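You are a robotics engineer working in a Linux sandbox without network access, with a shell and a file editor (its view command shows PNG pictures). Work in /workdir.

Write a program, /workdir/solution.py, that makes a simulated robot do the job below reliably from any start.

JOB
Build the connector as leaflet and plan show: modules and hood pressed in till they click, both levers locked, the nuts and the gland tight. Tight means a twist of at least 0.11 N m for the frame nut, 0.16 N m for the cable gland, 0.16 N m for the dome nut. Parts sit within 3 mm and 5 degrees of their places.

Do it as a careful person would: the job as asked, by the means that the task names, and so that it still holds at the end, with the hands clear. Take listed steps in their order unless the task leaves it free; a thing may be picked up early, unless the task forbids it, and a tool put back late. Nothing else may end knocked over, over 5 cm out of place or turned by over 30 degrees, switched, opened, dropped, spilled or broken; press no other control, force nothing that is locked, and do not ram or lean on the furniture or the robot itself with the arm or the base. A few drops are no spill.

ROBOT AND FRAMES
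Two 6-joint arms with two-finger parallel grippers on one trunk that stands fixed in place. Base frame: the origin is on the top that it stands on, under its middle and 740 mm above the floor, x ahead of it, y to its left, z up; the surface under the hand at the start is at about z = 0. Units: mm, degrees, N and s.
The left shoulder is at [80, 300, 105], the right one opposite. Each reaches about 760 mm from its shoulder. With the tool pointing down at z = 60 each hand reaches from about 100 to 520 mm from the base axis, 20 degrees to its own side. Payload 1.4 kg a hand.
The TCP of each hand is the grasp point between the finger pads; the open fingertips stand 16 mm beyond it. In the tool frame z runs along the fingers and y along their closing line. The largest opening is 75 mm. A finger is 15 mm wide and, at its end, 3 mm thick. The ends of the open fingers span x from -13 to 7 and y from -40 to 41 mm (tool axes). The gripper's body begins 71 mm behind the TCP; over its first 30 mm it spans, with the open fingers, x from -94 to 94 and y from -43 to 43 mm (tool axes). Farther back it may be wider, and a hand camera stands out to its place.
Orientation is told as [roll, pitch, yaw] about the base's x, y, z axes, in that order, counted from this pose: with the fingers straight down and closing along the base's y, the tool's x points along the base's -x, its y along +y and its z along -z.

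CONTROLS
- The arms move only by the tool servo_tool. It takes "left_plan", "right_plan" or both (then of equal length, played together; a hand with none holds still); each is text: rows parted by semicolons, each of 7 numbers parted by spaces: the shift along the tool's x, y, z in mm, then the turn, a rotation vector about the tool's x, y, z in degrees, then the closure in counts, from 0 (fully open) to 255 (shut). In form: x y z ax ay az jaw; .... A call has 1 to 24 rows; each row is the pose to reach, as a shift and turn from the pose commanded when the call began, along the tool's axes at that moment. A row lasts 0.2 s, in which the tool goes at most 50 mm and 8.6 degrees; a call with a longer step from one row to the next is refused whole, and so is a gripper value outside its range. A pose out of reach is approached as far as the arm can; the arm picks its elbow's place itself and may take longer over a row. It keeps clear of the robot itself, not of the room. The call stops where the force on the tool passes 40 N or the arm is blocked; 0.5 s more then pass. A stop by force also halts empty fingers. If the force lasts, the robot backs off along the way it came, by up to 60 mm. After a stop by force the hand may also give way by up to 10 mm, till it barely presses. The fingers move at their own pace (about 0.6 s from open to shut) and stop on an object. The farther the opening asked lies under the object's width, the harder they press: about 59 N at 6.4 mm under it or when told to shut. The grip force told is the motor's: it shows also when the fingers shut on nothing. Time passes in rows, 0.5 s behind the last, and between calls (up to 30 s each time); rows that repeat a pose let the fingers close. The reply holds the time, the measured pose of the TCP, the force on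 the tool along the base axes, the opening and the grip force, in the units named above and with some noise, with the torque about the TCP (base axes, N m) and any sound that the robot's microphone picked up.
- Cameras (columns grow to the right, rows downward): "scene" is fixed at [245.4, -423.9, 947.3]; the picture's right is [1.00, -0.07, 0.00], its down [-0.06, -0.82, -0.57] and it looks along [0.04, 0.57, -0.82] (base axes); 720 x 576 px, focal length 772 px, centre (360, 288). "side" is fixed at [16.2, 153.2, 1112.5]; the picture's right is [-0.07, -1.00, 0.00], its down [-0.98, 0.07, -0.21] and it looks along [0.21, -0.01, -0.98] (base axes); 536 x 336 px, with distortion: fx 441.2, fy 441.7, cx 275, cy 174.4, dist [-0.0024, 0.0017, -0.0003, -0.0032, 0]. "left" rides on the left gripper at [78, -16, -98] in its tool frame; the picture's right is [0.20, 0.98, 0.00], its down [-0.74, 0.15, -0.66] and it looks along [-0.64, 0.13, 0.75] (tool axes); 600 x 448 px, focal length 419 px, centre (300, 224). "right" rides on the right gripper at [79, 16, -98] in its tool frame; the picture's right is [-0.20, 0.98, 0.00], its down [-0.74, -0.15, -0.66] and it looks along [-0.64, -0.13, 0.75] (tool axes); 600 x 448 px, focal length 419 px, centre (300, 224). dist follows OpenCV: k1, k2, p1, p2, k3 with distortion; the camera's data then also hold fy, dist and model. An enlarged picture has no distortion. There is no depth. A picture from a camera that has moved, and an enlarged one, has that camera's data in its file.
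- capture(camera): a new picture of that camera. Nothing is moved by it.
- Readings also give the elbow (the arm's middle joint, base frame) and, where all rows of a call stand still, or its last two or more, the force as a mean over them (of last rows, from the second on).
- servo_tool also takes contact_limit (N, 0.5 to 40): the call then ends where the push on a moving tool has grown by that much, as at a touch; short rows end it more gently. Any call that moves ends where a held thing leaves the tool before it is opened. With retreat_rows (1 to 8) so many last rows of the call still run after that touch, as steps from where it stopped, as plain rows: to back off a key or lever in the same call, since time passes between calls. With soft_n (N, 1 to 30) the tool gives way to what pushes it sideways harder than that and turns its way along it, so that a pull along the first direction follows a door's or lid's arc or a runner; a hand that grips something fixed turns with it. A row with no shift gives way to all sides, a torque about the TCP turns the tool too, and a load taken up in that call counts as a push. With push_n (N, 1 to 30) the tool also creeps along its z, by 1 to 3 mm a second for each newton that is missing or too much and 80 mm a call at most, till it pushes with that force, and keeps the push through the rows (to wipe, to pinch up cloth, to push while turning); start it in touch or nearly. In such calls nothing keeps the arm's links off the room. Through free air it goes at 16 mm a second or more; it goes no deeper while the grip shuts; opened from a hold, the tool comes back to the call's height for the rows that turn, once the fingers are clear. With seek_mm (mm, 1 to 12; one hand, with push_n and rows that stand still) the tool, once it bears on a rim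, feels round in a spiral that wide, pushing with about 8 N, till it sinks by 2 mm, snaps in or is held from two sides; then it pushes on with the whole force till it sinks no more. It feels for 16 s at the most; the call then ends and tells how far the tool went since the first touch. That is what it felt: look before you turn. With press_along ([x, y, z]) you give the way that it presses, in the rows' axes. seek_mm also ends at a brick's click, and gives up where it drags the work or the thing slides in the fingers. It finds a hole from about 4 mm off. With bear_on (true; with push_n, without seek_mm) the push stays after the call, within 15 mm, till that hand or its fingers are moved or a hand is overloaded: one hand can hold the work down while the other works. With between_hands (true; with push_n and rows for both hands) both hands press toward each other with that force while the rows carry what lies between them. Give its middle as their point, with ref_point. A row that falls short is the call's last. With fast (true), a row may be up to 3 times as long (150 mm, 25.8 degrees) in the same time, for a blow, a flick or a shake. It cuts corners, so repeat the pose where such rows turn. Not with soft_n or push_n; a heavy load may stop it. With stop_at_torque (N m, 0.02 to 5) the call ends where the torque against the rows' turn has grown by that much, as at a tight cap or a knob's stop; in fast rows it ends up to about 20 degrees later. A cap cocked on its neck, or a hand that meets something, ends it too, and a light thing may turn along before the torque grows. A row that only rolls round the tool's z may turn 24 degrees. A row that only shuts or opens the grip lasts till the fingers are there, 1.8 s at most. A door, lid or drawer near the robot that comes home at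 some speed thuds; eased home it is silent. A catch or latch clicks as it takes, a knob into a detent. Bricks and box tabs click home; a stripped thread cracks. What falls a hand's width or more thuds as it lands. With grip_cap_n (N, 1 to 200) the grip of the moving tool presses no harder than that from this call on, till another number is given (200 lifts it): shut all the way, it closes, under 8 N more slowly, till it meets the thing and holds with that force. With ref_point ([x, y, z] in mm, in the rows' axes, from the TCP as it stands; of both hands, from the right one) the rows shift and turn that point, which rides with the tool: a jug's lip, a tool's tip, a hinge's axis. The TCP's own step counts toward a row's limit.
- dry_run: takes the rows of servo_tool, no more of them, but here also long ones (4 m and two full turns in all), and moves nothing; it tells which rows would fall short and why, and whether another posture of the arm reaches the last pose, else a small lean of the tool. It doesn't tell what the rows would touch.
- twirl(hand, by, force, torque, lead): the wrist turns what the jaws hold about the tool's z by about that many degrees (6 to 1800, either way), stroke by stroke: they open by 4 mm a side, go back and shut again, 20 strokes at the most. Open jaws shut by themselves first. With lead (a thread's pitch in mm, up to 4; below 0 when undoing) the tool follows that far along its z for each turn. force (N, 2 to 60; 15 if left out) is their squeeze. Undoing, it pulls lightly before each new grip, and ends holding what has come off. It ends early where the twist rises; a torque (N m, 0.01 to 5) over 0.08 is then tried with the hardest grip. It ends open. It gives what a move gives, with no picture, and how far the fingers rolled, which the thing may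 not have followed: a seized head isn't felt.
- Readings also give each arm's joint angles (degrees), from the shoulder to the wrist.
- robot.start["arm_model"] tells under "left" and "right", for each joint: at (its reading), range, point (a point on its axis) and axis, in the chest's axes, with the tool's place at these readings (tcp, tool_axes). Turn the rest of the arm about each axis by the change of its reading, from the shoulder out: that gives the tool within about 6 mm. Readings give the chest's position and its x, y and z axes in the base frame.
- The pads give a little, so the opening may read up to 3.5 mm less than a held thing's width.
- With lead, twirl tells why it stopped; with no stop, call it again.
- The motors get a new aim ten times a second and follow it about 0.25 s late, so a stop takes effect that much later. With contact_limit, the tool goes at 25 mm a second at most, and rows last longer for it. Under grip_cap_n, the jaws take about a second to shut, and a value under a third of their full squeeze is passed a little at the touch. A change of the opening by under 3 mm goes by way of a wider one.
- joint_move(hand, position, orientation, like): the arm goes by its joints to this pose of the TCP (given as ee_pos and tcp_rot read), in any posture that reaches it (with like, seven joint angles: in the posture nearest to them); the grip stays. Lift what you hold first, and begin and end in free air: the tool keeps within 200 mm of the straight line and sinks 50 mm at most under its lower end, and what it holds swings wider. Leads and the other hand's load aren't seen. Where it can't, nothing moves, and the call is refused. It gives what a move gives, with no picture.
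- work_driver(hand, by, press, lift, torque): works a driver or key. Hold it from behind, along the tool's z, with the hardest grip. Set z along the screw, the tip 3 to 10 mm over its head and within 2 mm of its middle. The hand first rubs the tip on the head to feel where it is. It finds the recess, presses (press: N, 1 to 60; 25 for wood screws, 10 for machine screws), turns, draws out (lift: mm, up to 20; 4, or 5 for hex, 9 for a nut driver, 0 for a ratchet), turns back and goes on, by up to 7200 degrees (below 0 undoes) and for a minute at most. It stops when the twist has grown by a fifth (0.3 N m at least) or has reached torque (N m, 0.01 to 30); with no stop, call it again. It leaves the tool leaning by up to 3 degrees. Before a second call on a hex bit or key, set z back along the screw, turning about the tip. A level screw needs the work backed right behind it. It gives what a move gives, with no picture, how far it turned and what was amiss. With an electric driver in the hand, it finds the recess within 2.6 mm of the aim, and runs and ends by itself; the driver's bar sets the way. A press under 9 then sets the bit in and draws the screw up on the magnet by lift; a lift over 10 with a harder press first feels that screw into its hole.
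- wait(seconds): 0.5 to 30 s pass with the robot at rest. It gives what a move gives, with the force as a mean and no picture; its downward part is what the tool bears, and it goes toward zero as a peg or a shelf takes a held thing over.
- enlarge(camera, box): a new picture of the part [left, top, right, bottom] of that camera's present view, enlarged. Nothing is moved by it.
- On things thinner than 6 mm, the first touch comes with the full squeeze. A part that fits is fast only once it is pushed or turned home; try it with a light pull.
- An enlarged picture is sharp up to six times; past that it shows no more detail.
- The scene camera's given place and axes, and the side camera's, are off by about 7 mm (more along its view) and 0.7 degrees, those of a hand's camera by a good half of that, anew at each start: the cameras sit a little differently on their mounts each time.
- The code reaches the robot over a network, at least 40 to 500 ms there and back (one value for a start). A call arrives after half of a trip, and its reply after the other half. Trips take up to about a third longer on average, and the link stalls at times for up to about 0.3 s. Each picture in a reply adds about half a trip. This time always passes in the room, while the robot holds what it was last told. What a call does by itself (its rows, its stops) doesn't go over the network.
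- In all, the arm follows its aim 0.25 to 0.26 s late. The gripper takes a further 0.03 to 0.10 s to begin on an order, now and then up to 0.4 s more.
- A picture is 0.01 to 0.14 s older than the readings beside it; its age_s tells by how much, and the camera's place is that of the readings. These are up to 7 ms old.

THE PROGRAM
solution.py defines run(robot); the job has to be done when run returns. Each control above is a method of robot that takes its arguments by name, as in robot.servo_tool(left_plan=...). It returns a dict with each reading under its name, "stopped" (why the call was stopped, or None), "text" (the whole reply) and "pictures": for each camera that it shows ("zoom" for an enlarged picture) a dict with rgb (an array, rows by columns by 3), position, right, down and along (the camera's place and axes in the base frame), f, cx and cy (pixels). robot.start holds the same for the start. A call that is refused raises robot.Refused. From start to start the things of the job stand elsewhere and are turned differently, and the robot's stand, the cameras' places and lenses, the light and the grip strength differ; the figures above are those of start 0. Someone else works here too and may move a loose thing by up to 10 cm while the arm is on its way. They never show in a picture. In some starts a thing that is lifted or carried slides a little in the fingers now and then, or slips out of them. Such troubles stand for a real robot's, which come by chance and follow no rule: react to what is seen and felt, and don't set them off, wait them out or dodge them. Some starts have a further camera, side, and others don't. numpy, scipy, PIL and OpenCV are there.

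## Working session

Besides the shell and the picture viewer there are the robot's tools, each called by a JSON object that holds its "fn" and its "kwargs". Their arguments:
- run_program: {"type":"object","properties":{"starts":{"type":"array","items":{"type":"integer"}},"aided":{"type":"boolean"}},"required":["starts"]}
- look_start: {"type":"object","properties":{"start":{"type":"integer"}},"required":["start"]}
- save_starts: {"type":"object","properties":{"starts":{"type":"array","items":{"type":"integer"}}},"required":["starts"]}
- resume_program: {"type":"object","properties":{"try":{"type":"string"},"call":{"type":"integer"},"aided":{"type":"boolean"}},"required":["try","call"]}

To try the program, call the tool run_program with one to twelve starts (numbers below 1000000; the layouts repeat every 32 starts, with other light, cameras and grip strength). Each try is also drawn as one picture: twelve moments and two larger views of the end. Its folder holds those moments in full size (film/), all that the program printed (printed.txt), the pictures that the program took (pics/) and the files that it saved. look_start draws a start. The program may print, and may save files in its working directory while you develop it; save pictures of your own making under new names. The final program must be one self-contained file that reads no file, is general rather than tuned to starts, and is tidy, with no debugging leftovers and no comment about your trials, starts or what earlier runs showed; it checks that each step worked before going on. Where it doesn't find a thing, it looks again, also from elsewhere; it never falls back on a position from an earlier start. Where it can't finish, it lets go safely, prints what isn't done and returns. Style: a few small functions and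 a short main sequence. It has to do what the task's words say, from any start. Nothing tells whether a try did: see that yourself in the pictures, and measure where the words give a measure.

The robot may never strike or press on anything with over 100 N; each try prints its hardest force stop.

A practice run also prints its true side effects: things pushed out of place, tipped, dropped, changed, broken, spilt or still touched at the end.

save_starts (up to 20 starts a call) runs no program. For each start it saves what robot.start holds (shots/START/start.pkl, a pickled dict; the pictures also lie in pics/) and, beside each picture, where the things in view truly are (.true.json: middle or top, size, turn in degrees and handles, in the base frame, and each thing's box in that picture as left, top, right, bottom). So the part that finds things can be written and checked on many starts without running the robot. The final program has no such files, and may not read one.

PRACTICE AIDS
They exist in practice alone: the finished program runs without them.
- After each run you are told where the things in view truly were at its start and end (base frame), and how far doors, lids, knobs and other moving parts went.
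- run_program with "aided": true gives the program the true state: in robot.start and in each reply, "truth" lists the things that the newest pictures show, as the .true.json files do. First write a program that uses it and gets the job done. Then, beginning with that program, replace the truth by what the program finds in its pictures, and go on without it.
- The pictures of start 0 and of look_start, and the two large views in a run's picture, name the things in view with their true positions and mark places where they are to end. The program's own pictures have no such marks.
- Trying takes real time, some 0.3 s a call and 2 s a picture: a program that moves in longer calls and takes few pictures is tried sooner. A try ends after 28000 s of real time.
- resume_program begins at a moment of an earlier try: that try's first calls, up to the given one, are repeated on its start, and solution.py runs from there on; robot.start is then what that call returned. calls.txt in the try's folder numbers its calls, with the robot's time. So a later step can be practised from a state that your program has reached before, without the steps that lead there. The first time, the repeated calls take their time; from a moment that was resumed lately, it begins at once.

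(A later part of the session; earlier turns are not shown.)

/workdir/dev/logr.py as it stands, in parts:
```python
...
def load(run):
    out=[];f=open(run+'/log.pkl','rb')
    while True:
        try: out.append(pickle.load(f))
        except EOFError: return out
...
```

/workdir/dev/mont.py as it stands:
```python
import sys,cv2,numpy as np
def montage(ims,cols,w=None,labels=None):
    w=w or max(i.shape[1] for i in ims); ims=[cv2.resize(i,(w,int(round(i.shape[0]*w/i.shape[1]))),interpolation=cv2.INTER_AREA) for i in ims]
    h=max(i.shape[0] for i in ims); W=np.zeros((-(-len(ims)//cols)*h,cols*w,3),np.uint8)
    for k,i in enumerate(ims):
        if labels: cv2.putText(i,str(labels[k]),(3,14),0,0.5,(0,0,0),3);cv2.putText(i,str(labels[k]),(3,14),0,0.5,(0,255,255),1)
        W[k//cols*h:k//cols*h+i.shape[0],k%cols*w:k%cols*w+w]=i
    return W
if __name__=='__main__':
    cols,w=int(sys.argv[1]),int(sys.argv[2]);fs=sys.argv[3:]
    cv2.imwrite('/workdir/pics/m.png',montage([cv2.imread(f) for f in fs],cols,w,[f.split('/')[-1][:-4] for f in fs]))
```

{"fn": "run_program", "kwargs": {"starts": [307,276,287,280,259,269]}}

```text
start 307: the program ran to its end; ended at 1772 s after 1011 calls; force stops 0; side effects: none; picture: runs/067_start307/film.png
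truly, at the start (base frame, mm): module frame middle [249.0, 567.0, 11.0], turned -110.0 degrees; sealing bung middle [438.0, 186.0, 20.0], turned 170.0 degrees; frame nut middle [279.0, 677.0, 13.0], turned 45.0 degrees; frame nut middle [132.0, 429.0, 13.0], turned -37.0 degrees; power module middle [76.0, 32.0, 18.0], turned 12.0 degrees; air module middle [432.0, 260.0, 18.0], turned 174.0 degrees; signal module middle [298.0, -141.0, 18.0], turned 49.0 degrees; signal module middle [148.0, 250.0, 18.0], turned 61.0 degrees; air module middle [387.0, -116.0, 18.0], turned -140.0 degrees; power module middle [195.0, 177.0, 18.0], turned 70.0 degrees; connector hood middle [375.0, 522.0, 33.0], turned -82.0 degrees; cable gland middle [434.0, 392.0, 16.0], turned 2.0 degrees; dome nut middle [420.0, 19.0, 11.0], turned -104.0 degrees; left locking lever middle [283.0, 379.0, 41.0], turned to 35.0 degrees (shut 0.0, open 35.0); right locking lever middle [283.0, 201.0, 41.0], turned to 35.0 degrees (shut 0.0, open 35.0); leaflet middle [590.0, 459.0, 133.0], turned -93.0 degrees
truly, at the end (base frame, mm): module frame middle [283.0, 290.0, 67.0], turned 90.0 degrees; sealing bung middle [283.0, 290.0, 145.0], turned -130.0 degrees; frame nut middle [283.0, 227.0, 83.0], turned -86.0 degrees; frame nut middle [283.0, 354.0, 83.0], turned -178.0 degrees; power module middle [283.0, 247.0, 78.0], turned 90.0 degrees; air module middle [283.0, 315.0, 78.0], turned 90.0 degrees; signal module middle [283.0, 298.0, 78.0], turned -90.0 degrees; power module middle [283.0, 332.0, 78.0], turned -90.0 degrees; connector hood middle [283.0, 290.0, 91.0], turned 90.0 degrees; cable gland middle [283.0, 290.0, 131.0], turned -60.0 degrees; dome nut middle [283.0, 290.0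, 146.0], turned -77.0 degrees
truly, parts that move: left locking lever turns from 0 (shut) to 35 (open) degrees: 35 at the start, -0 to 35 on the way, 0 at the end; right locking lever turns from 0 (shut) to 35 (open) degrees: 35 at the start, -0 to 35 on the way, -0 at the end
The connector is built.

start 276: the program ran to its end; ended at 1742 s after 1123 calls; force stops 0; side effects: none; picture: runs/067_start276/film.png
truly, at the start (base frame, mm): module frame middle [394.0, 138.0, 11.0], turned 123.0 degrees; sealing bung middle [406.0, -63.0, 20.0], turned 48.0 degrees; frame nut middle [420.0, 282.0, 13.0], turned -6.0 degrees; frame nut middle [220.0, 390.0, 13.0], turned 57.0 degrees; power module middle [362.0, -5.0, 7.0], turned 146.0 degrees; air module middle [310.0, -376.0, 18.0], turned -21.0 degrees; signal module middle [232.0, -360.0, 18.0], turned -10.0 degrees; signal module middle [197.0, -227.0, 18.0], turned 22.0 degrees; air module middle [310.0, -325.0, 18.0], turned -147.0 degrees; power module middle [200.0, 65.0, 7.0], turned 142.0 degrees; connector hood middle [292.0, 279.0, 33.0], turned 13.0 degrees; cable gland middle [407.0, -1.0, 16.0], turned -117.0 degrees; dome nut middle [114.0, -37.0, 11.0], turned -81.0 degrees; left locking lever middle [283.0, 179.0, 41.0], turned to 35.0 degrees (shut 0.0, open 35.0); leaflet middle [609.0, 246.0, 133.0], turned -87.0 degrees; module plan middle [552.0, -156.0, 89.0], turned -85.0 degrees
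truly, at the end (base frame, mm): module frame middle [283.0, 90.0, 67.0], turned 90.0 degrees; sealing bung middle [283.0, 90.0, 145.0], turned 51.0 degrees; frame nut middle [283.0, 154.0, 83.0], turned -81.0 degrees; frame nut middle [283.0, 27.0, 83.0], turned -40.0 degrees; power module middle [283.0, 48.0, 78.0], turned 90.0 degrees; air module middle [283.0, 65.0, 78.0], turned 90.0 degrees; signal module middle [283.0, 82.0, 78.0], turned 90.0 degrees; signal module middle [283.0, 99.0, 78.0], turned 90.0 degrees; air module middle [283.0, 116.0, 78.0], turned -90.0 degrees; power module middle [283.0, 133.0, 78.0], turned 90.0 degrees; connector hood middle [283.0, 90.0, 91.0], turned -90.0 degrees; cable gland middle [283.0, 90.0, 131.0], turned -59.0 degrees; dome nut middle [283.0, 90.0, 146.0], turned 7.0 degrees
truly, parts that move: left locking lever turns from 0 (shut) to 35 (open) degrees: 35 at the start, 0 to 35 on the way, 0 at the end; right locking lever turns from 0 (shut) to 35 (open) degrees: 35 at the start, -0 to 35 on the way, 0 at the end
The connector is built.

start 287: the program ran to its end; ended at 1605 s after 1075 calls; force stops 0; side effects: none; picture: runs/067_start287/film.png
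truly, at the start (base frame, mm): module frame middle [160.0, 89.0, 11.0], turned 94.0 degrees; sealing bung middle [444.0, -4.0, 20.0], turned 53.0 degrees; frame nut middle [409.0, 456.0, 13.0], turned 154.0 degrees; frame nut middle [423.0, 170.0, 13.0], turned -155.0 degrees; power module middle [335.0, -61.0, 18.0], turned 145.0 degrees; air module middle [256.0, -336.0, 18.0], turned 168.0 degrees; signal module middle [117.0, -145.0, 18.0], turned -42.0 degrees; signal module middle [328.0, 116.0, 26.0], turned -92.0 degrees; air module middle [190.0, -14.0, 7.0], turned 125.0 degrees; power module middle [379.0, 188.0, 18.0], turned 111.0 degrees; connector hood middle [373.0, 291.0, 33.0], turned 175.0 degrees; cable gland middle [385.0, 107.0, 16.0], turned -57.0 degrees; dome nut middle [388.0, -308.0, 11.0], turned -97.0 degrees; left locking lever middle [283.0, 179.0, 41.0], turned to 35.0 degrees (shut 0.0, open 35.0); leaflet middle [587.0, 245.0, 133.0], turned -91.0 degrees; module holder middle [263.0, -165.0, 9.0], turned -90.0 degrees
truly, at the end (base frame, mm): module frame middle [283.0, 90.0, 67.0], turned 90.0 degrees; sealing bung middle [283.0, 90.0, 145.0], turned 80.0 degrees; frame nut middle [283.0, 26.0, 83.0], turned 38.0 degrees; frame nut middle [283.0, 154.0, 83.0], turned 167.0 degrees; power module middle [283.0, 48.0, 78.0], turned 90.0 degrees; air module middle [283.0, 116.0, 78.0], turned -90.0 degrees; signal module middle [283.0, 82.0, 78.0], turned -89.0 degrees; signal module middle [283.0, 99.0, 78.0], turned -90.0 degrees; air module middle [283.0, 65.0, 78.0], turned 89.0 degrees; power module middle [283.0, 133.0, 78.0], turned 90.0 degrees; connector hood middle [283.0, 90.0, 91.0], turned 90.0 degrees; cable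 gland middle [283.0, 90.0, 131.0], turned 1.0 degrees; dome nut middle [283.0, 90.0, 146.0], turned -36.0 degrees; leaflet middle [587.0, 245.0, 133.0], turned -91.0 degrees
truly, parts that move: left locking lever turns from 0 (shut) to 35 (open) degrees: 35 at the start, -0 to 35 on the way, 0.1 at the end; right locking lever turns from 0 (shut) to 35 (open) degrees: 35 at the start, -0 to 35 on the way, 0 at the end
Trouble: no free way for the right arm
Trouble: no free way for the right arm
The connector is built.

start 280: the program ran to its end; ended at 1659 s after 1026 calls; force stops 0; side effects: none; picture: runs/067_start280/film.png
truly, at the start (base frame, mm): module frame middle [115.0, -10.0, 11.0], turned -115.0 degrees; sealing bung middle [110.0, -153.0, 20.0], turned 140.0 degrees; frame nut middle [248.0, 104.0, 13.0], turned -120.0 degrees; frame nut middle [209.0, 299.0, 13.0], turned -22.0 degrees; power module middle [354.0, -421.0, 18.0], turned -5.0 degrees; air module middle [392.0, -23.0, 18.0], turned 3.0 degrees; signal module middle [195.0, -514.0, 18.0], turned 81.0 degrees; signal module middle [119.0, -381.0, 18.0], turned 95.0 degrees; air module middle [153.0, -330.0, 18.0], turned -26.0 degrees; power module middle [494.0, -163.0, 18.0], turned -107.0 degrees; connector hood middle [331.0, 144.0, 33.0], turned 103.0 degrees; cable gland middle [375.0, -340.0, 16.0], turned -79.0 degrees; dome nut middle [428.0, -135.0, 11.0], turned 2.0 degrees; right locking lever middle [283.0, -199.0, 41.0], turned to 35.0 degrees (shut 0.0, open 35.0); module holder middle [263.0, -365.0, 9.0], turned -90.0 degrees; module plan middle [600.0, -348.0, 89.0], turned -110.0 degrees
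truly, at the end (base frame, mm): module frame middle [283.0, -110.0, 67.0], turned -90.0 degrees; sealing bung middle [283.0, -110.0, 145.0], turned 134.0 degrees; frame nut middle [283.0, -46.0, 83.0], turned -170.0 degrees; frame nut middle [283.0, -173.0, 83.0], turned 180.0 degrees; air module middle [283.0, -135.0, 78.0], turned 90.0 degrees; signal module middle [283.0, -101.0, 78.0], turned -90.0 degrees; signal module middle [283.0, -118.0, 78.0], turned 90.0 degrees; power module middle [283.0, -152.0, 78.0], turned -90.0 degrees; connector hood middle [283.0, -110.0, 91.0], turned 90.0 degrees; cable gland middle [283.0, -110.0, 131.0], turned -60.0 degrees; dome nut middle [283.0, -110.0, 146.0], turned -27.0 degrees
truly, parts that move: right locking lever turns from 0 (shut) to 35 (open) degrees: 35 at the start, -0 to 35 on the way, 0 at the end; left locking lever turns from 0 (shut) to 35 (open) degrees: 35 at the start, -0 to 35 on the way, 0 at the end
Trouble: the frame is not where it was
The connector is built.

start 259: the program ran to its end; ended at 1651 s after 1085 calls; force stops 0; side effects: none; picture: runs/067_start259/film.png
truly, at the start (base frame, mm): module frame middle [174.0, 24.0, 11.0], turned 100.0 degrees; sealing bung middle [467.0, -391.0, 20.0], turned -37.0 degrees; frame nut middle [412.0, -118.0, 13.0], turned 45.0 degrees; frame nut middle [245.0, 287.0, 13.0], turned 8.0 degrees; power module middle [487.0, -452.0, 18.0], turned -59.0 degrees; air module middle [173.0, -163.0, 18.0], turned -5.0 degrees; signal module middle [156.0, -417.0, 18.0], turned 32.0 degrees; signal module middle [331.0, -197.0, 26.0], turned 130.0 degrees; air module middle [190.0, -314.0, 18.0], turned 86.0 degrees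; power module middle [200.0, -175.0, 7.0], turned -27.0 degrees; connector hood middle [317.0, 30.0, 33.0], turned -17.0 degrees; cable gland middle [342.0, -516.0, 16.0], turned 10.0 degrees; dome nut middle [392.0, -223.0, 11.0], turned 173.0 degrees; right locking lever middle [283.0, -299.0, 41.0], turned to 35.0 degrees (shut 0.0, open 35.0); left locking lever middle [283.0, -121.0, 41.0], turned to 35.0 degrees (shut 0.0, open 35.0); module holder middle [263.0, -465.0, 9.0], turned -90.0 degrees
truly, at the end (base frame, mm): module frame middle [283.0, -210.0, 67.0], turned 90.0 degrees; sealing bung middle [283.0, -210.0, 145.0], turned 29.0 degrees; frame nut middle [283.0, -146.0, 83.0], turned 2.0 degrees; frame nut middle [283.0, -273.0, 83.0], turned -132.0 degrees; power module middle [283.0, -253.0, 78.0], turned 91.0 degrees; air module middle [283.0, -236.0, 78.0], turned 89.0 degrees; signal module middle [283.0, -202.0, 78.0], turned 89.0 degrees; signal module middle [283.0, -219.0, 78.0], turned 90.0 degrees; air module middle [283.0, -185.0, 78.0], turned 90.0 degrees; power module middle [283.0, -168.0, 78.0], turned -90.0 degrees; connector hood middle [283.0, -210.0, 91.0], turned 90.0 degrees; cable gland middle [283.0, -210.0, 131.0], turned 60.0 degrees; dome nut middle [283.0, -210.0, 146.0], turned -102.0 degrees
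truly, parts that move: right locking lever turns from 0 (shut) to 35 (open) degrees: 35 at the start, -0 to 35 on the way, 0 at the end; left locking lever turns from 0 (shut) to 35 (open) degrees: 35 at the start, -0 to 35 on the way, 0 at the end
The connector is built.

start 269: the program ran to its end; ended at 1536 s after 1027 calls; force stops 0; side effects: none; picture: runs/067_start269/film.png
truly, at the start (base frame, mm): module frame middle [245.0, 390.0, 11.0], turned -172.0 degrees; sealing bung middle [198.0, 157.0, 20.0], turned -173.0 degrees; frame nut middle [155.0, 193.0, 13.0], turned 161.0 degrees; frame nut middle [345.0, 420.0, 13.0], turned -145.0 degrees; power module middle [394.0, 108.0, 18.0], turned -169.0 degrees; air module middle [57.0, 59.0, 18.0], turned 164.0 degrees; signal module middle [391.0, 63.0, 18.0], turned 101.0 degrees; air module middle [119.0, -71.0, 18.0], turned -78.0 degrees; power module middle [169.0, 248.0, 18.0], turned -68.0 degrees; connector hood middle [404.0, 242.0, 33.0], turned 83.0 degrees; cable gland middle [424.0, -29.0, 16.0], turned 27.0 degrees; dome nut middle [371.0, -153.0, 11.0], turned 24.0 degrees; left locking lever middle [283.0, 229.0, 41.0], turned to 35.0 degrees (shut 0.0, open 35.0); leaflet middle [609.0, 284.0, 133.0], turned -94.0 degrees; module holder middle [263.0, -115.0, 9.0], turned -90.0 degrees; module plan middle [579.0, -119.0, 89.0], turned -89.0 degrees
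truly, at the end (base frame, mm): module frame middle [283.0, 140.0, 67.0], turned 90.0 degrees; sealing bung middle [283.0, 140.0, 145.0], turned -110.0 degrees; frame nut middle [283.0, 204.0, 83.0], turned 113.0 degrees; frame nut middle [283.0, 77.0, 83.0], turned 95.0 degrees; power module middle [283.0, 183.0, 78.0], turned 90.0 degrees; air module middle [283.0, 166.0, 78.0], turned -90.0 degrees; signal module middle [283.0, 149.0, 78.0], turned 90.0 degrees; air module middle [283.0, 115.0, 78.0], turned -90.0 degrees; power module middle [283.0, 98.0, 78.0], turned -90.0 degrees; connector hood middle [283.0, 140.0, 91.0], turned 90.0 degrees; cable gland middle [283.0, 140.0, 131.0], turned 61.0 degrees; dome nut middle [283.0, 140.0, 146.0], turned 57.0 degrees
truly, parts that move: left locking lever turns from 0 (shut) to 35 (open) degrees: 35 at the start, -0 to 35 on the way, -0 at the end; right locking lever turns from 0 (shut) to 35 (open) degrees: 35 at the start, -0 to 35 on the way, 0 at the end
The connector is built.
```

View /workdir/runs/067_start307/film.png

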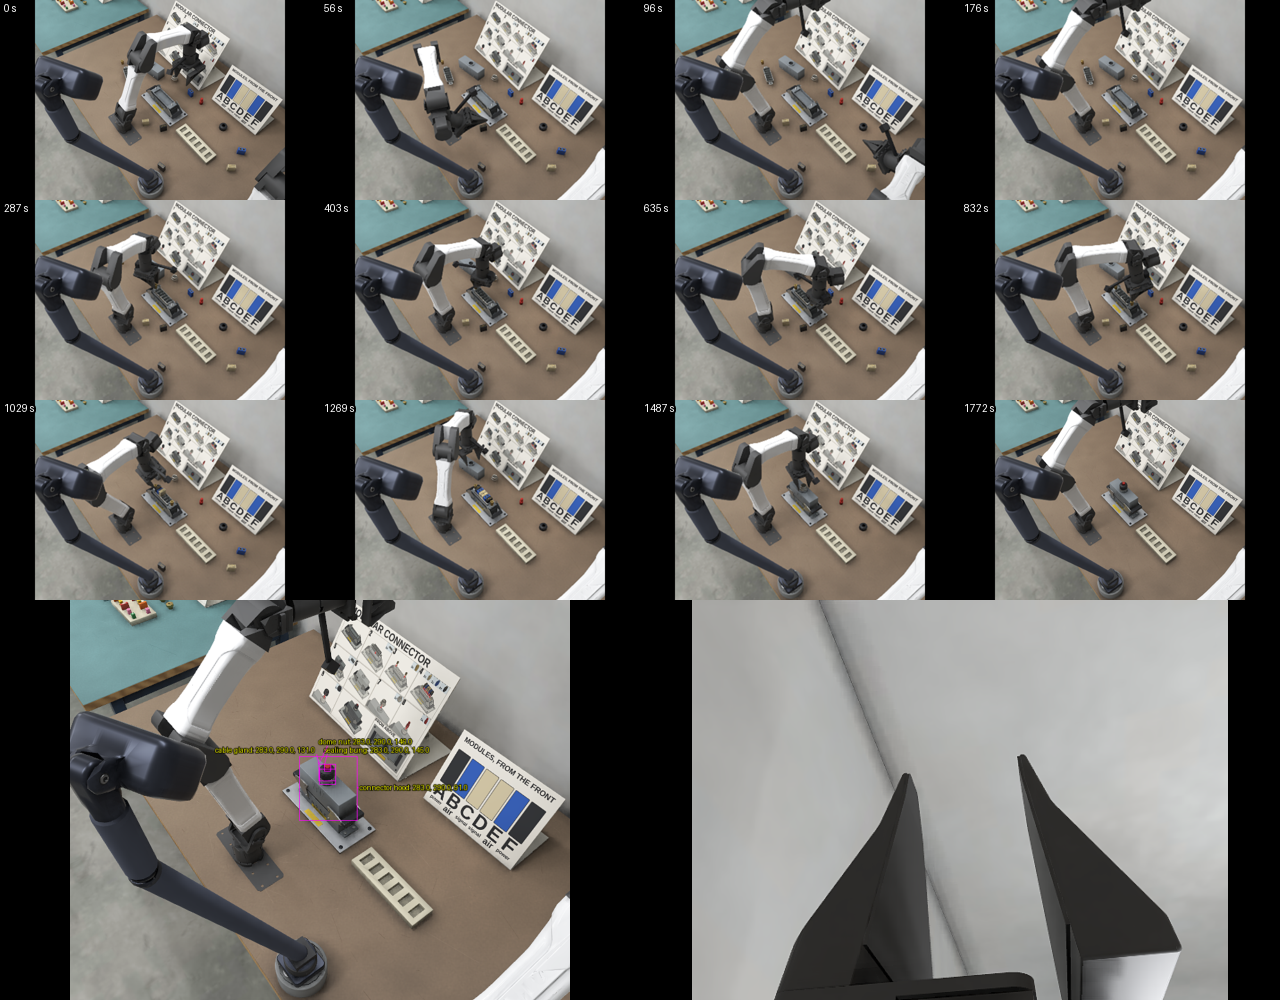

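{"fn": "run_program", "kwargs": {"starts": [1002,1004,1010,1018,1026,1031]}}

```text
start 1002: the program ran to its end; ended at 1732 s after 1095 calls; force stops 0; side effects: none; picture: runs/068_start1002/film.png
truly, at the start (base frame, mm): module frame middle [130.0, 450.0, 11.0], turned -36.0 degrees; sealing bung middle [443.0, -82.0, 20.0], turned 70.0 degrees; frame nut middle [375.0, 489.0, 13.0], turned -97.0 degrees; frame nut middle [389.0, 329.0, 13.0], turned 26.0 degrees; power module middle [488.0, 260.0, 18.0], turned -58.0 degrees; air module middle [386.0, 382.0, 18.0], turned 140.0 degrees; signal module middle [329.0, 6.0, 18.0], turned -125.0 degrees; signal module middle [208.0, 217.0, 18.0], turned -158.0 degrees; air module middle [382.0, 275.0, 18.0], turned -128.0 degrees; power module middle [437.0, 70.0, 18.0], turned 68.0 degrees; connector hood middle [314.0, 727.0, 33.0], turned 90.0 degrees; cable gland middle [102.0, -18.0, 16.0], turned 111.0 degrees; dome nut middle [402.0, 150.0, 11.0], turned 82.0 degrees; left locking lever middle [283.0, 379.0, 41.0], turned to 35.0 degrees (shut 0.0, open 35.0); right locking lever middle [283.0, 201.0, 41.0], turned to 35.0 degrees (shut 0.0, open 35.0); leaflet middle [540.0, 524.0, 133.0], turned -89.0 degrees
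truly, at the end (base frame, mm): module frame middle [283.0, 290.0, 67.0], turned 90.0 degrees; sealing bung middle [283.0, 290.0, 145.0], turned 121.0 degrees; frame nut middle [283.0, 227.0, 83.0], turned 162.0 degrees; frame nut middle [283.0, 354.0, 83.0], turned -20.0 degrees; power module middle [283.0, 333.0, 78.0], turned 90.0 degrees; air module middle [283.0, 265.0, 78.0], turned 91.0 degrees; signal module middle [283.0, 282.0, 78.0], turned 90.0 degrees; signal module middle [283.0, 299.0, 78.0], turned -90.0 degrees; air module middle [283.0, 316.0, 78.0], turned 90.0 degrees; power module middle [283.0, 248.0, 78.0], turned -90.0 degrees; connector hood middle [283.0, 290.0, 91.0], turned -90.0 degrees; cable gland middle [283.0, 290.0, 131.0], turned -150.0 degrees; dome nut middle [283.0, 290.0, 146.0], turned 50.0 degrees
truly, parts that move: left locking lever turns from 0 (shut) to 35 (open) degrees: 35 at the start, -0 to 35 on the way, -0 at the end; right locking lever turns from 0 (shut) to 35 (open) degrees: 35 at the start, -0 to 35 on the way, 0 at the end
Trouble: the power module is not where it was
Trouble: the work cannot be made out
The connector is built.

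start 1004: the program ran to its end; ended at 1647 s after 1017 calls; force stops 0; side effects: none; picture: runs/068_start1004/film.png
truly, at the start (base frame, mm): module frame middle [101.0, 582.0, 11.0], turned 166.0 degrees; sealing bung middle [412.0, 315.0, 20.0], turned 22.0 degrees; frame nut middle [294.0, 634.0, 13.0], turned 36.0 degrees; frame nut middle [193.0, 407.0, 13.0], turned -52.0 degrees; power module middle [360.0, 117.0, 18.0], turned -89.0 degrees; air module middle [204.0, 327.0, 7.0], turned -11.0 degrees; signal module middle [284.0, -111.0, 18.0], turned 152.0 degrees; signal module middle [104.0, -4.0, 18.0], turned -113.0 degrees; air module middle [191.0, 46.0, 18.0], turned -129.0 degrees; power module middle [191.0, 168.0, 18.0], turned -17.0 degrees; connector hood middle [335.0, 512.0, 33.0], turned -16.0 degrees; cable gland middle [426.0, 157.0, 16.0], turned -79.0 degrees; dome nut middle [182.0, -59.0, 11.0], turned 127.0 degrees; left locking lever middle [283.0, 379.0, 41.0], turned to 35.0 degrees (shut 0.0, open 35.0); right locking lever middle [283.0, 201.0, 41.0], turned to 35.0 degrees (shut 0.0, open 35.0); leaflet middle [609.0, 467.0, 133.0], turned -85.0 degrees
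truly, at the end (base frame, mm): module frame middle [283.0, 290.0, 67.0], turned 90.0 degrees; sealing bung middle [283.0, 290.0, 145.0], turned -37.0 degrees; frame nut middle [283.0, 227.0, 83.0], turned -92.0 degrees; frame nut middle [283.0, 354.0, 83.0], turned -164.0 degrees; air module middle [283.0, 264.0, 78.0], turned -89.0 degrees; signal module middle [283.0, 281.0, 78.0], turned 90.0 degrees; signal module middle [283.0, 298.0, 78.0], turned 90.0 degrees; air module middle [283.0, 315.0, 78.0], turned -90.0 degrees; power module middle [283.0, 332.0, 78.0], turned 90.0 degrees; connector hood middle [283.0, 290.0, 91.0], turned -90.0 degrees; cable gland middle [283.0, 290.0, 131.0], turned 0.0 degrees; dome nut middle [283.0, 290.0, 146.0], turned -170.0 degrees
truly, parts that move: left locking lever turns from 0 (shut) to 35 (open) degrees: 35 at the start, -0 to 35 on the way, -0 at the end; right locking lever turns from 0 (shut) to 35 (open) degrees: 35 at the start, -0 to 35 on the way, 0 at the end
Trouble: the left arm was stopped on its way (stopped in row 1 (left hand): the held thing left the tool; the commanded pose is now the measured one)
The connector is built.

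start 1010: the program ran to its end; ended at 1624 s after 1010 calls; force stops 0; side effects: none; picture: runs/068_start1010/film.png
truly, at the start (base frame, mm): module frame middle [205.0, 425.0, 11.0], turned -87.0 degrees; sealing bung middle [361.0, 165.0, 20.0], turned 64.0 degrees; frame nut middle [121.0, 258.0, 13.0], turned 78.0 degrees; frame nut middle [302.0, 509.0, 13.0], turned -100.0 degrees; power module middle [392.0, -44.0, 18.0], turned -112.0 degrees; air module middle [358.0, -198.0, 18.0], turned -52.0 degrees; signal module middle [453.0, -100.0, 18.0], turned -27.0 degrees; signal module middle [333.0, -69.0, 18.0], turned -98.0 degrees; air module middle [386.0, 45.0, 18.0], turned 9.0 degrees; power module middle [156.0, 53.0, 18.0], turned 141.0 degrees; connector hood middle [332.0, 321.0, 33.0], turned 104.0 degrees; cable gland middle [152.0, -88.0, 16.0], turned -172.0 degrees; dome nut middle [388.0, -274.0, 11.0], turned 65.0 degrees; leaflet middle [567.0, 257.0, 133.0], turned -101.0 degrees; left locking lever middle [283.0, 179.0, 41.0], turned to 35.0 degrees (shut 0.0, open 35.0); module holder middle [263.0, -165.0, 9.0], turned -90.0 degrees
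truly, at the end (base frame, mm): module frame middle [283.0, 90.0, 67.0], turned 90.0 degrees; sealing bung middle [283.0, 90.0, 145.0], turned 121.0 degrees; frame nut middle [283.0, 154.0, 83.0], turned -86.0 degrees; frame nut middle [283.0, 27.0, 83.0], turned 137.0 degrees; power module middle [283.0, 48.0, 78.0], turned -90.0 degrees; air module middle [283.0, 65.0, 78.0], turned 90.0 degrees; signal module middle [283.0, 82.0, 78.0], turned -90.0 degrees; signal module middle [283.0, 99.0, 78.0], turned -90.0 degrees; air module middle [283.0, 116.0, 78.0], turned -90.0 degrees; power module middle [283.0, 133.0, 78.0], turned 91.0 degrees; connector hood middle [283.0, 90.0, 91.0], turned 90.0 degrees; cable gland middle [283.0, 90.0, 131.0], turned -121.0 degrees; dome nut middle [283.0, 90.0, 146.0], turned 125.0 degrees; leaflet middle [567.0, 257.0, 133.0], turned -101.0 degrees
truly, parts that move: left locking lever turns from 0 (shut) to 35 (open) degrees: 35 at the start, -0 to 35 on the way, 0 at the end; right locking lever turns from 0 (shut) to 35 (open) degrees: 35 at the start, -0 to 35 on the way, 0 at the end
Trouble: the frame nut does not come up
The connector is built.

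start 1018: the program ran to its end; ended at 1741 s after 1013 calls; force stops 0; side effects: none; picture: runs/068_start1018/film.png
truly, at the start (base frame, mm): module frame middle [154.0, 58.0, 11.0], turned 69.0 degrees; sealing bung middle [177.0, -75.0, 20.0], turned -117.0 degrees; frame nut middle [394.0, 169.0, 13.0], turned -44.0 degrees; frame nut middle [292.0, 371.0, 13.0], turned -176.0 degrees; power module middle [172.0, -120.0, 18.0], turned -108.0 degrees; air module middle [376.0, 85.0, 18.0], turned 108.0 degrees; signal module middle [359.0, -222.0, 18.0], turned -176.0 degrees; signal module middle [390.0, -22.0, 18.0], turned -131.0 degrees; air module middle [452.0, -431.0, 18.0], turned -53.0 degrees; power module middle [428.0, -95.0, 18.0], turned 9.0 degrees; connector hood middle [209.0, 244.0, 33.0], turned -56.0 degrees; cable gland middle [378.0, -345.0, 16.0], turned 159.0 degrees; dome nut middle [363.0, -171.0, 11.0], turned -83.0 degrees; module holder middle [263.0, -265.0, 9.0], turned -90.0 degrees; leaflet middle [573.0, 191.0, 133.0], turned -96.0 degrees; module plan middle [602.0, -231.0, 89.0], turned -98.0 degrees
truly, at the end (base frame, mm): module frame middle [283.0, -10.0, 67.0], turned 90.0 degrees; sealing bung middle [283.0, -10.0, 145.0], turned -109.0 degrees; frame nut middle [283.0, 54.0, 83.0], turned -120.0 degrees; frame nut middle [283.0, -73.0, 83.0], turned 63.0 degrees; power module middle [283.0, -52.0, 78.0], turned -90.0 degrees; signal module middle [283.0, -1.0, 78.0], turned -90.0 degrees; signal module middle [283.0, -18.0, 78.0], turned -90.0 degrees; air module middle [283.0, 16.0, 78.0], turned 90.0 degrees; power module middle [283.0, 33.0, 78.0], turned 90.0 degrees; connector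 hood middle [283.0, -10.0, 91.0], turned -90.0 degrees; cable gland middle [283.0, -10.0, 131.0], turned -120.0 degrees; dome nut middle [283.0, -10.0, 146.0], turned -55.0 degrees
truly, parts that move: right locking lever turns from 0 (shut) to 35 (open) degrees: 35 at the start, -0 to 35 on the way, 0 at the end; left locking lever turns from 0 (shut) to 35 (open) degrees: 35 at the start, 0 to 35 on the way, 0 at the end
Trouble: the frame nut is not where it was
The connector is built.

start 1026: the program ran to its end; ended at 1669 s after 1009 calls; force stops 0; side effects: none; picture: runs/068_start1026/film.png
truly, at the start (base frame, mm): module frame middle [154.0, 510.0, 11.0], turned -153.0 degrees; sealing bung middle [360.0, -59.0, 20.0], turned 168.0 degrees; frame nut middle [150.0, 201.0, 13.0], turned -148.0 degrees; frame nut middle [262.0, 372.0, 13.0], turned -77.0 degrees; power module middle [189.0, 132.0, 18.0], turned 57.0 degrees; air module middle [346.0, 340.0, 18.0], turned 125.0 degrees; signal module middle [466.0, -124.0, 18.0], turned -35.0 degrees; signal module middle [343.0, -200.0, 18.0], turned -15.0 degrees; air module middle [371.0, -112.0, 18.0], turned -104.0 degrees; power module middle [381.0, 228.0, 18.0], turned -90.0 degrees; connector hood middle [363.0, 460.0, 33.0], turned -97.0 degrees; cable gland middle [428.0, 298.0, 16.0], turned 140.0 degrees; dome nut middle [139.0, 35.0, 11.0], turned -68.0 degrees; left locking lever middle [283.0, 279.0, 41.0], turned to 35.0 degrees (shut 0.0, open 35.0); leaflet middle [582.0, 404.0, 133.0], turned -95.0 degrees; right locking lever middle [283.0, 101.0, 41.0], turned to 35.0 degrees (shut 0.0, open 35.0)
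truly, at the end (base frame, mm): module frame middle [283.0, 190.0, 67.0], turned 90.0 degrees; sealing bung middle [283.0, 190.0, 145.0], turned 170.0 degrees; frame nut middle [283.0, 254.0, 83.0], turned 166.0 degrees; frame nut middle [283.0, 127.0, 83.0], turned -172.0 degrees; power module middle [283.0, 148.0, 78.0], turned 90.0 degrees; air module middle [283.0, 216.0, 78.0], turned 90.0 degrees; signal module middle [283.0, 199.0, 78.0], turned -90.0 degrees; signal module middle [283.0, 182.0, 78.0], turned -89.0 degrees; air module middle [283.0, 165.0, 78.0], turned -90.0 degrees; power module middle [283.0, 233.0, 78.0], turned -90.0 degrees; connector hood middle [283.0, 190.0, 91.0], turned 90.0 degrees; cable gland middle [283.0, 190.0, 131.0], turned 60.0 degrees; dome nut middle [283.0, 190.0, 146.0], turned -1.0 degrees; left locking lever middle [283.0, 272.0, 66.0], turned to 0.0 degrees (shut 0.0, open 35.0)
truly, parts that move: left locking lever turns from 0 (shut) to 35 (open) degrees: 35 at the start, -0 to 35 on the way, 0 at the end; right locking lever turns from 0 (shut) to 35 (open) degrees: 35 at the start, 0.2 to 35 on the way, 0.2 at the end
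The connector is built.

start 1031: the program ran to its end; ended at 1626 s after 1011 calls; force stops 0; side effects: none; picture: runs/068_start1031/film.png
truly, at the start (base frame, mm): module frame middle [157.0, -2.0, 11.0], turned 168.0 degrees; sealing bung middle [379.0, -271.0, 20.0], turned -27.0 degrees; frame nut middle [315.0, 112.0, 13.0], turned -21.0 degrees; frame nut middle [333.0, 68.0, 13.0], turned -160.0 degrees; power module middle [166.0, -292.0, 18.0], turned 159.0 degrees; air module middle [153.0, -130.0, 18.0], turned -148.0 degrees; signal module middle [448.0, -269.0, 18.0], turned -175.0 degrees; signal module middle [354.0, -373.0, 18.0], turned 130.0 degrees; air module middle [399.0, -129.0, 18.0], turned -93.0 degrees; power module middle [410.0, -203.0, 18.0], turned -115.0 degrees; connector hood middle [369.0, 228.0, 33.0], turned -101.0 degrees; cable gland middle [353.0, -33.0, 16.0], turned 25.0 degrees; dome nut middle [290.0, -605.0, 11.0], turned -21.0 degrees; right locking lever middle [283.0, -299.0, 41.0], turned to 35.0 degrees (shut 0.0, open 35.0); left locking lever middle [283.0, -121.0, 41.0], turned to 35.0 degrees (shut 0.0, open 35.0); module holder middle [263.0, -465.0, 9.0], turned -90.0 degrees
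truly, at the end (base frame, mm): module frame middle [283.0, -210.0, 67.0], turned -90.0 degrees; sealing bung middle [283.0, -210.0, 145.0], turned -89.0 degrees; frame nut middle [283.0, -273.0, 83.0], turned 13.0 degrees; frame nut middle [283.0, -146.0, 83.0], turned 121.0 degrees; power module middle [283.0, -168.0, 78.0], turned 90.0 degrees; air module middle [283.0, -185.0, 78.0], turned -89.0 degrees; signal module middle [283.0, -202.0, 78.0], turned -90.0 degrees; signal module middle [283.0, -219.0, 78.0], turned -90.0 degrees; connector hood middle [283.0, -210.0, 91.0], turned -90.0 degrees; cable gland middle [283.0, -210.0, 131.0], turned -60.0 degrees; dome nut middle [283.0, -210.0, 146.0], turned 66.0 degrees; right locking lever middle [283.0, -292.0, 66.0], turned to 0.2 degrees (shut 0.0, open 35.0)
truly, parts that move: right locking lever turns from 0 (shut) to 35 (open) degrees: 35 at the start, -0 to 35 on the way, 0.2 at the end; left locking lever turns from 0 (shut) to 35 (open) degrees: 35 at the start, 0 to 35 on the way, 0 at the end
The connector is built.
```

```bash
cd /workdir && python3 - <<'E'
import glob,json,cv2,numpy as np
BY={307:290,276:90,287:90,280:-110,259:-210,269:140,1002:290,1004:290,1010:90,1018:-10,1026:190,1031:-210}
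tiles=[]
for s,by in BY.items():
    d=glob.glob(f'runs/06[78]_start{s}')[0];best=None
    for f in sorted(glob.glob(d+'/pics/*.json'),key=lambda f:-int(f.split('/')[-1].split('_')[0]))[:60]:
        j=json.load(open(f));im=cv2.imread(f[:-4]+'png')
        if 'position' not in j: j=j.get('camera',j)
        R=np.array([j['right'],j['down'],j['along']]);ok=0
        def px(p):
            c=R@(np.array(p)-j['position']);return c[:2]/c[2]*j['f']+(j['cx'],j['cy']),j['f']/c[2]
        b,g,r=cv2.split(im.astype(float));blue=(b>1.6*r+15)&(b>1.25*g)
        for y in(-25.5,25.5):
            (u,v),k=px((283,by+y,96));w=int(14*k)
            if k>0 and 0<u<im.shape[1] and 0<v<im.shape[0]: ok+=blue[max(0,int(v)-w):int(v)+w,max(0,int(u)-w):int(u)+w].sum()>30*k*k
        if ok==2: best=f,im,px((283,by,90));break
    if best is None: print(s,'none');tiles.append(np.zeros((300,400,3),np.uint8));continue
    f,im,((u,v),k)=best;z=2.2/k
    t=cv2.warpAffine(im,np.array([[z,0,200-z*u],[0,z,150-z*v]]),(400,300));cv2.putText(t,f'{s} {f.split("/")[-1][:-5]}',(4,18),0,.6,(0,255,255),2);tiles.append(t)
cv2.imwrite('pics/modules12.png',np.vstack([np.hstack(tiles[i:i+4]) for i in(0,4,8)]))
E
cmp solution.py dev/final_067.py && cmp solution.py runs/068_start1004/solution.py && echo same; ls runs/068_start1004/pics/*.png | xargs -n1 basename | sort -n | tr '\n' ' '
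```

```text
same
000_left.png 000_right.png 000_scene.png 000_side.png 003_left.png 005_left.png 008_left.png 012_right.png 015_right.png 017_right.png 022_left.png 023_left.png 026_left.png 028_left.png 031_left.png 038_left.png 040_left.png 043_left.png 045_left.png 048_left.png 052_right.png 054_right.png 057_right.png 059_right.png 063_right.png 065_right.png 068_right.png 071_right.png 073_right.png 077_left.png 081_right.png 085_left.png 086_zoom.png 087_zoom.png 089_zoom.png 090_zoom.png 091_zoom.png 093_left.png 094_zoom.png 095_zoom.png 096_zoom.png 097_zoom.png 099_zoom.png 103_right.png 104_zoom.png 105_zoom.png 106_zoom.png 110_left.png 111_zoom.png 113_left.png 114_zoom.png 116_left.png 120_right.png 121_zoom.png 125_left.png 126_zoom.png 128_left.png 131_left.png 132_zoom.png 133_zoom.png 136_left.png 153_left.png 154_zoom.png 159_left.png 171_left.png 175_left.png 183_left.png 187_zoom.png 200_left.png 203_left.png 214_zoom.png 217_zoom.png 313_zoom.png 316_zoom.png 327_left.png 331_left.png 341_zoom.png 345_zoom.png 448_zoom.png 451_zoom.png 466_zoom.png 470_zoom.png 486_zoom.png 489_zoom.png 501_zoom.png 505_zoom.png 518_zoom.png 521_zoom.png 531_zoom.png 544_zoom.png 546_zoom.png 559_zoom.png 563_zoom.png 574_zoom.png 587_zoom.png 597_zoom.png 610_zoom.png 612_zoom.png 624_zoom.png 628_zoom.png 636_zoom.png 649_zoom.png 652_left.png 665_zoom.png 669_zoom.png 677_zoom.png 690_zoom.png 698_zoom.png 710_zoom.png 717_zoom.png 728_zoom.png 730_zoom.png 741_zoom.png 744_zoom.png 752_zoom.png 765_zoom.png 767_zoom.png 780_zoom.png 783_zoom.png 793_left.png 808_left.png 810_left.png 824_left.png 828_left.png 850_left.png 853_left.png 871_left.png 874_zoom.png 888_left.png 891_left.png 900_zoom.png 903_zoom.png 959_zoom.png 962_zoom.png 976_left.png 980_left.png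 992_zoom.png 995_zoom.png 1008_left.png 1011_left.png 1022_zoom.png 1025_zoom.png 1078_zoom.png 
```

View /workdir/pics/modules12.png

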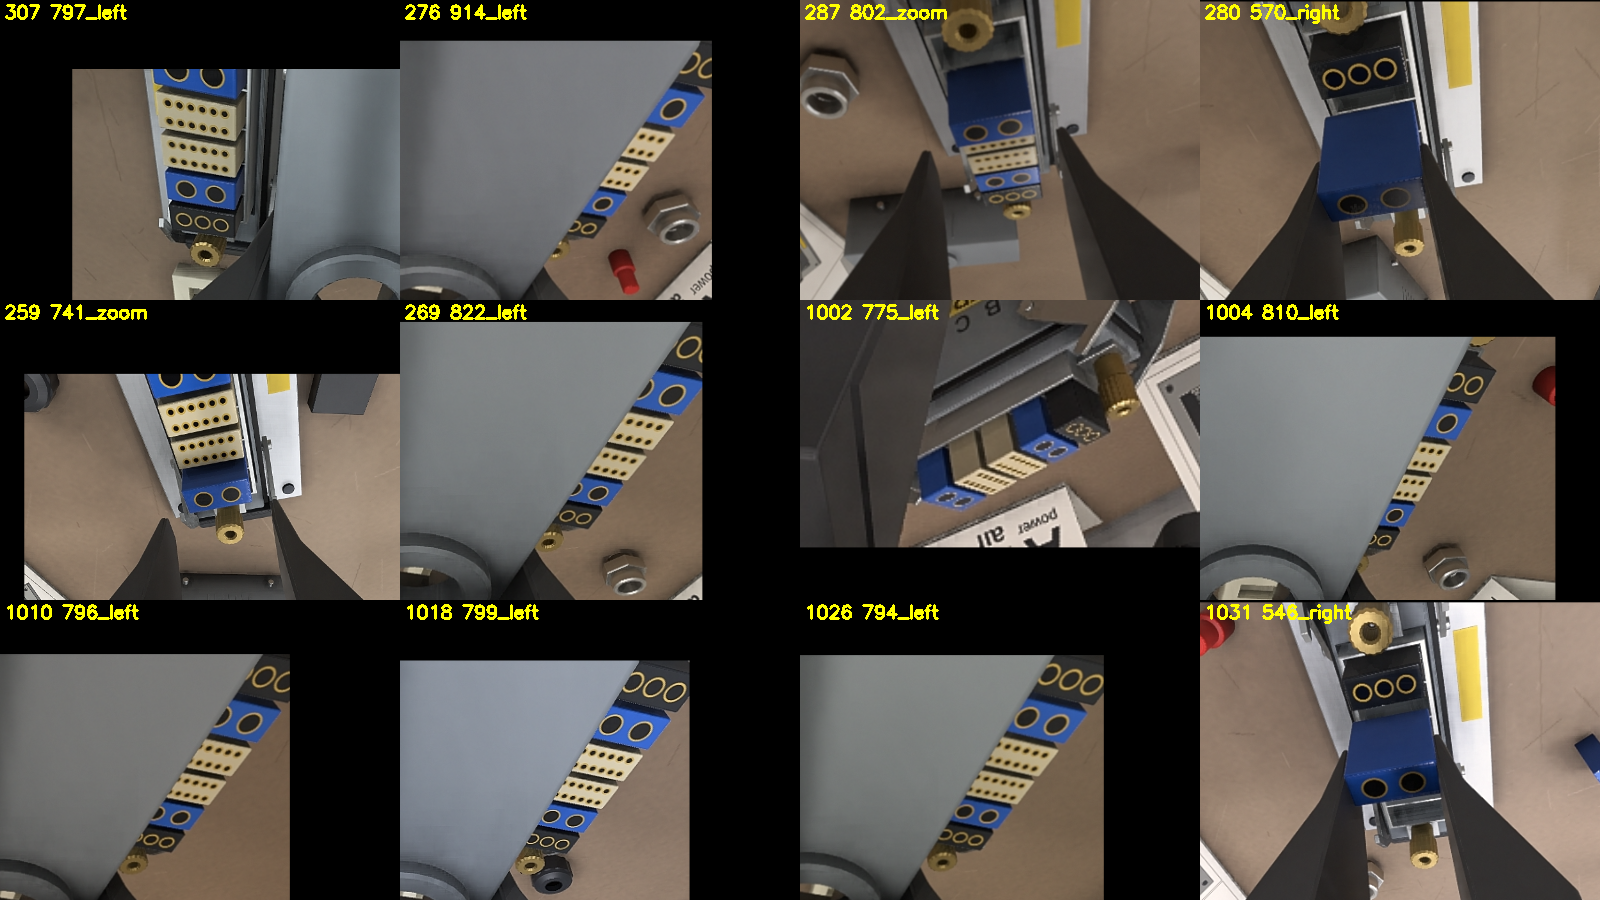

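```bash
cd /workdir && python3 dev/mont.py 4 360 $(for n in 111_zoom 116_left 121_zoom 125_left 126_zoom 128_left 131_left 132_zoom 133_zoom 136_left 153_left 154_zoom 159_left 171_left 175_left 183_left; do echo runs/068_start1004/pics/$n.png; done)
```

```text
(no output)
```

```bash
cd /workdir && cp pics/m.png pics/slip1004.png && python3 dev/mont.py 6 260 $(for d in 067_start280 068_start1031; do ls runs/$d/pics/*.png | xargs -n1 basename | sort -n | tail -32 | head -12 | sed "s|^|runs/$d/pics/|"; done) && cp pics/m.png pics/mod2.png; python3 dev/mont.py 8 200 $(ls runs/068_start1004/pics/*.png | xargs -n1 basename | sort -n | awk -F_ '$1>=183 && $1<=783' | sed "s|^|runs/068_start1004/pics/|")
```

```text
(no output)
```

View /workdir/pics/mod2.png

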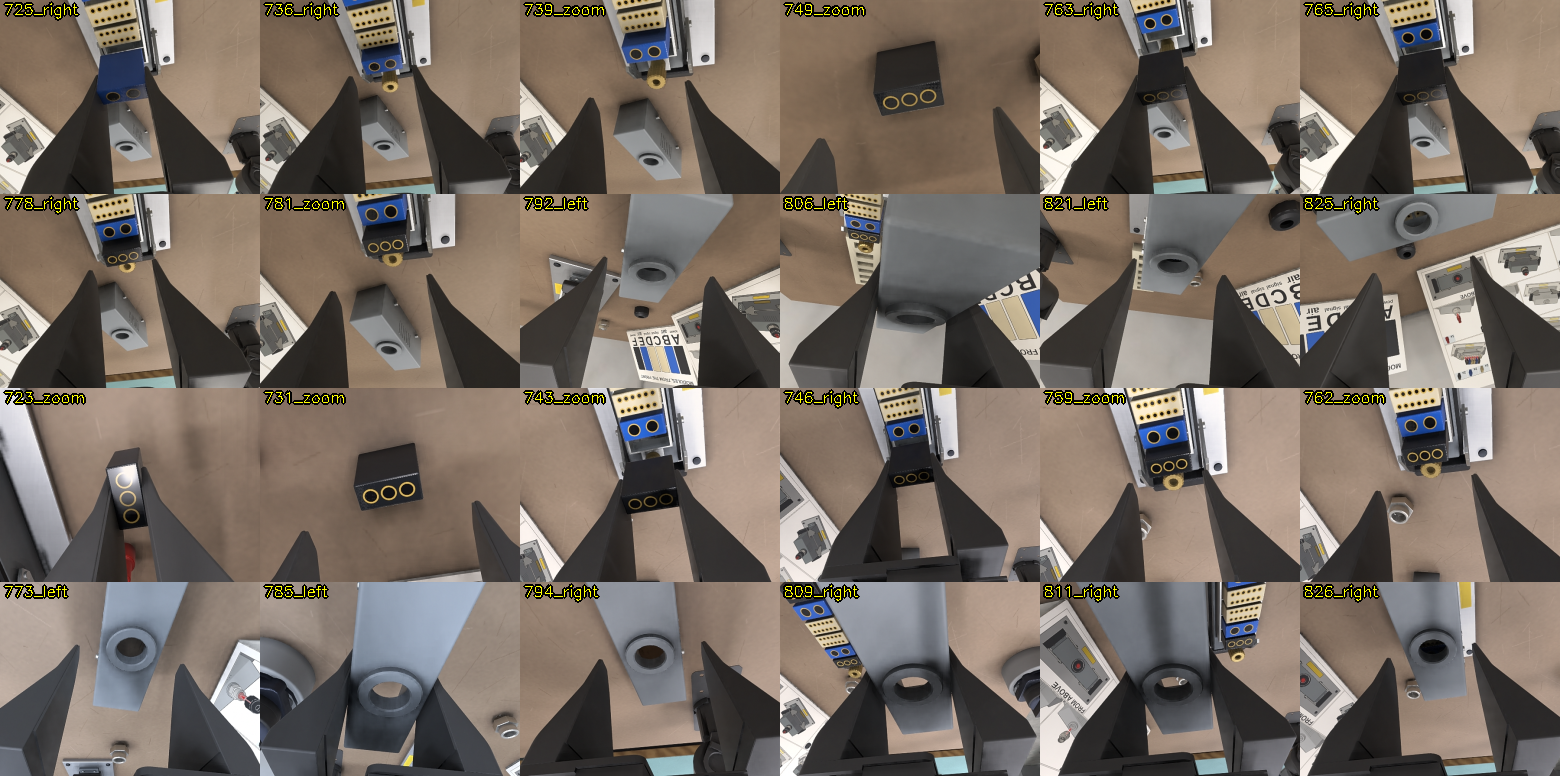

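View /workdir/pics/slip1004.png

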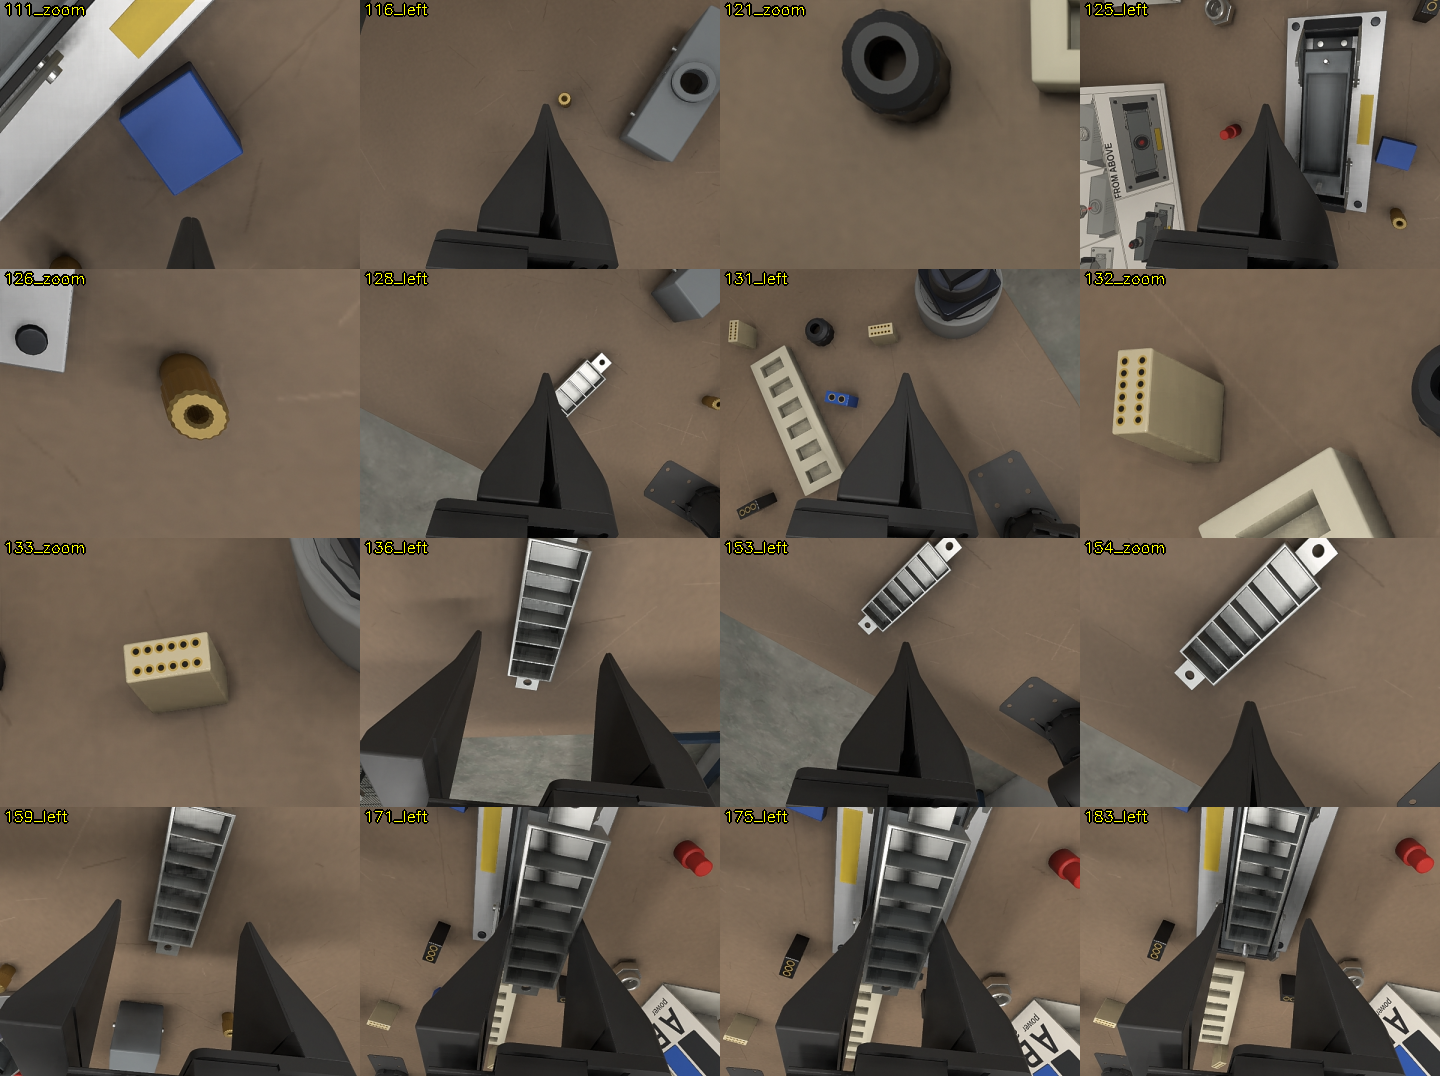

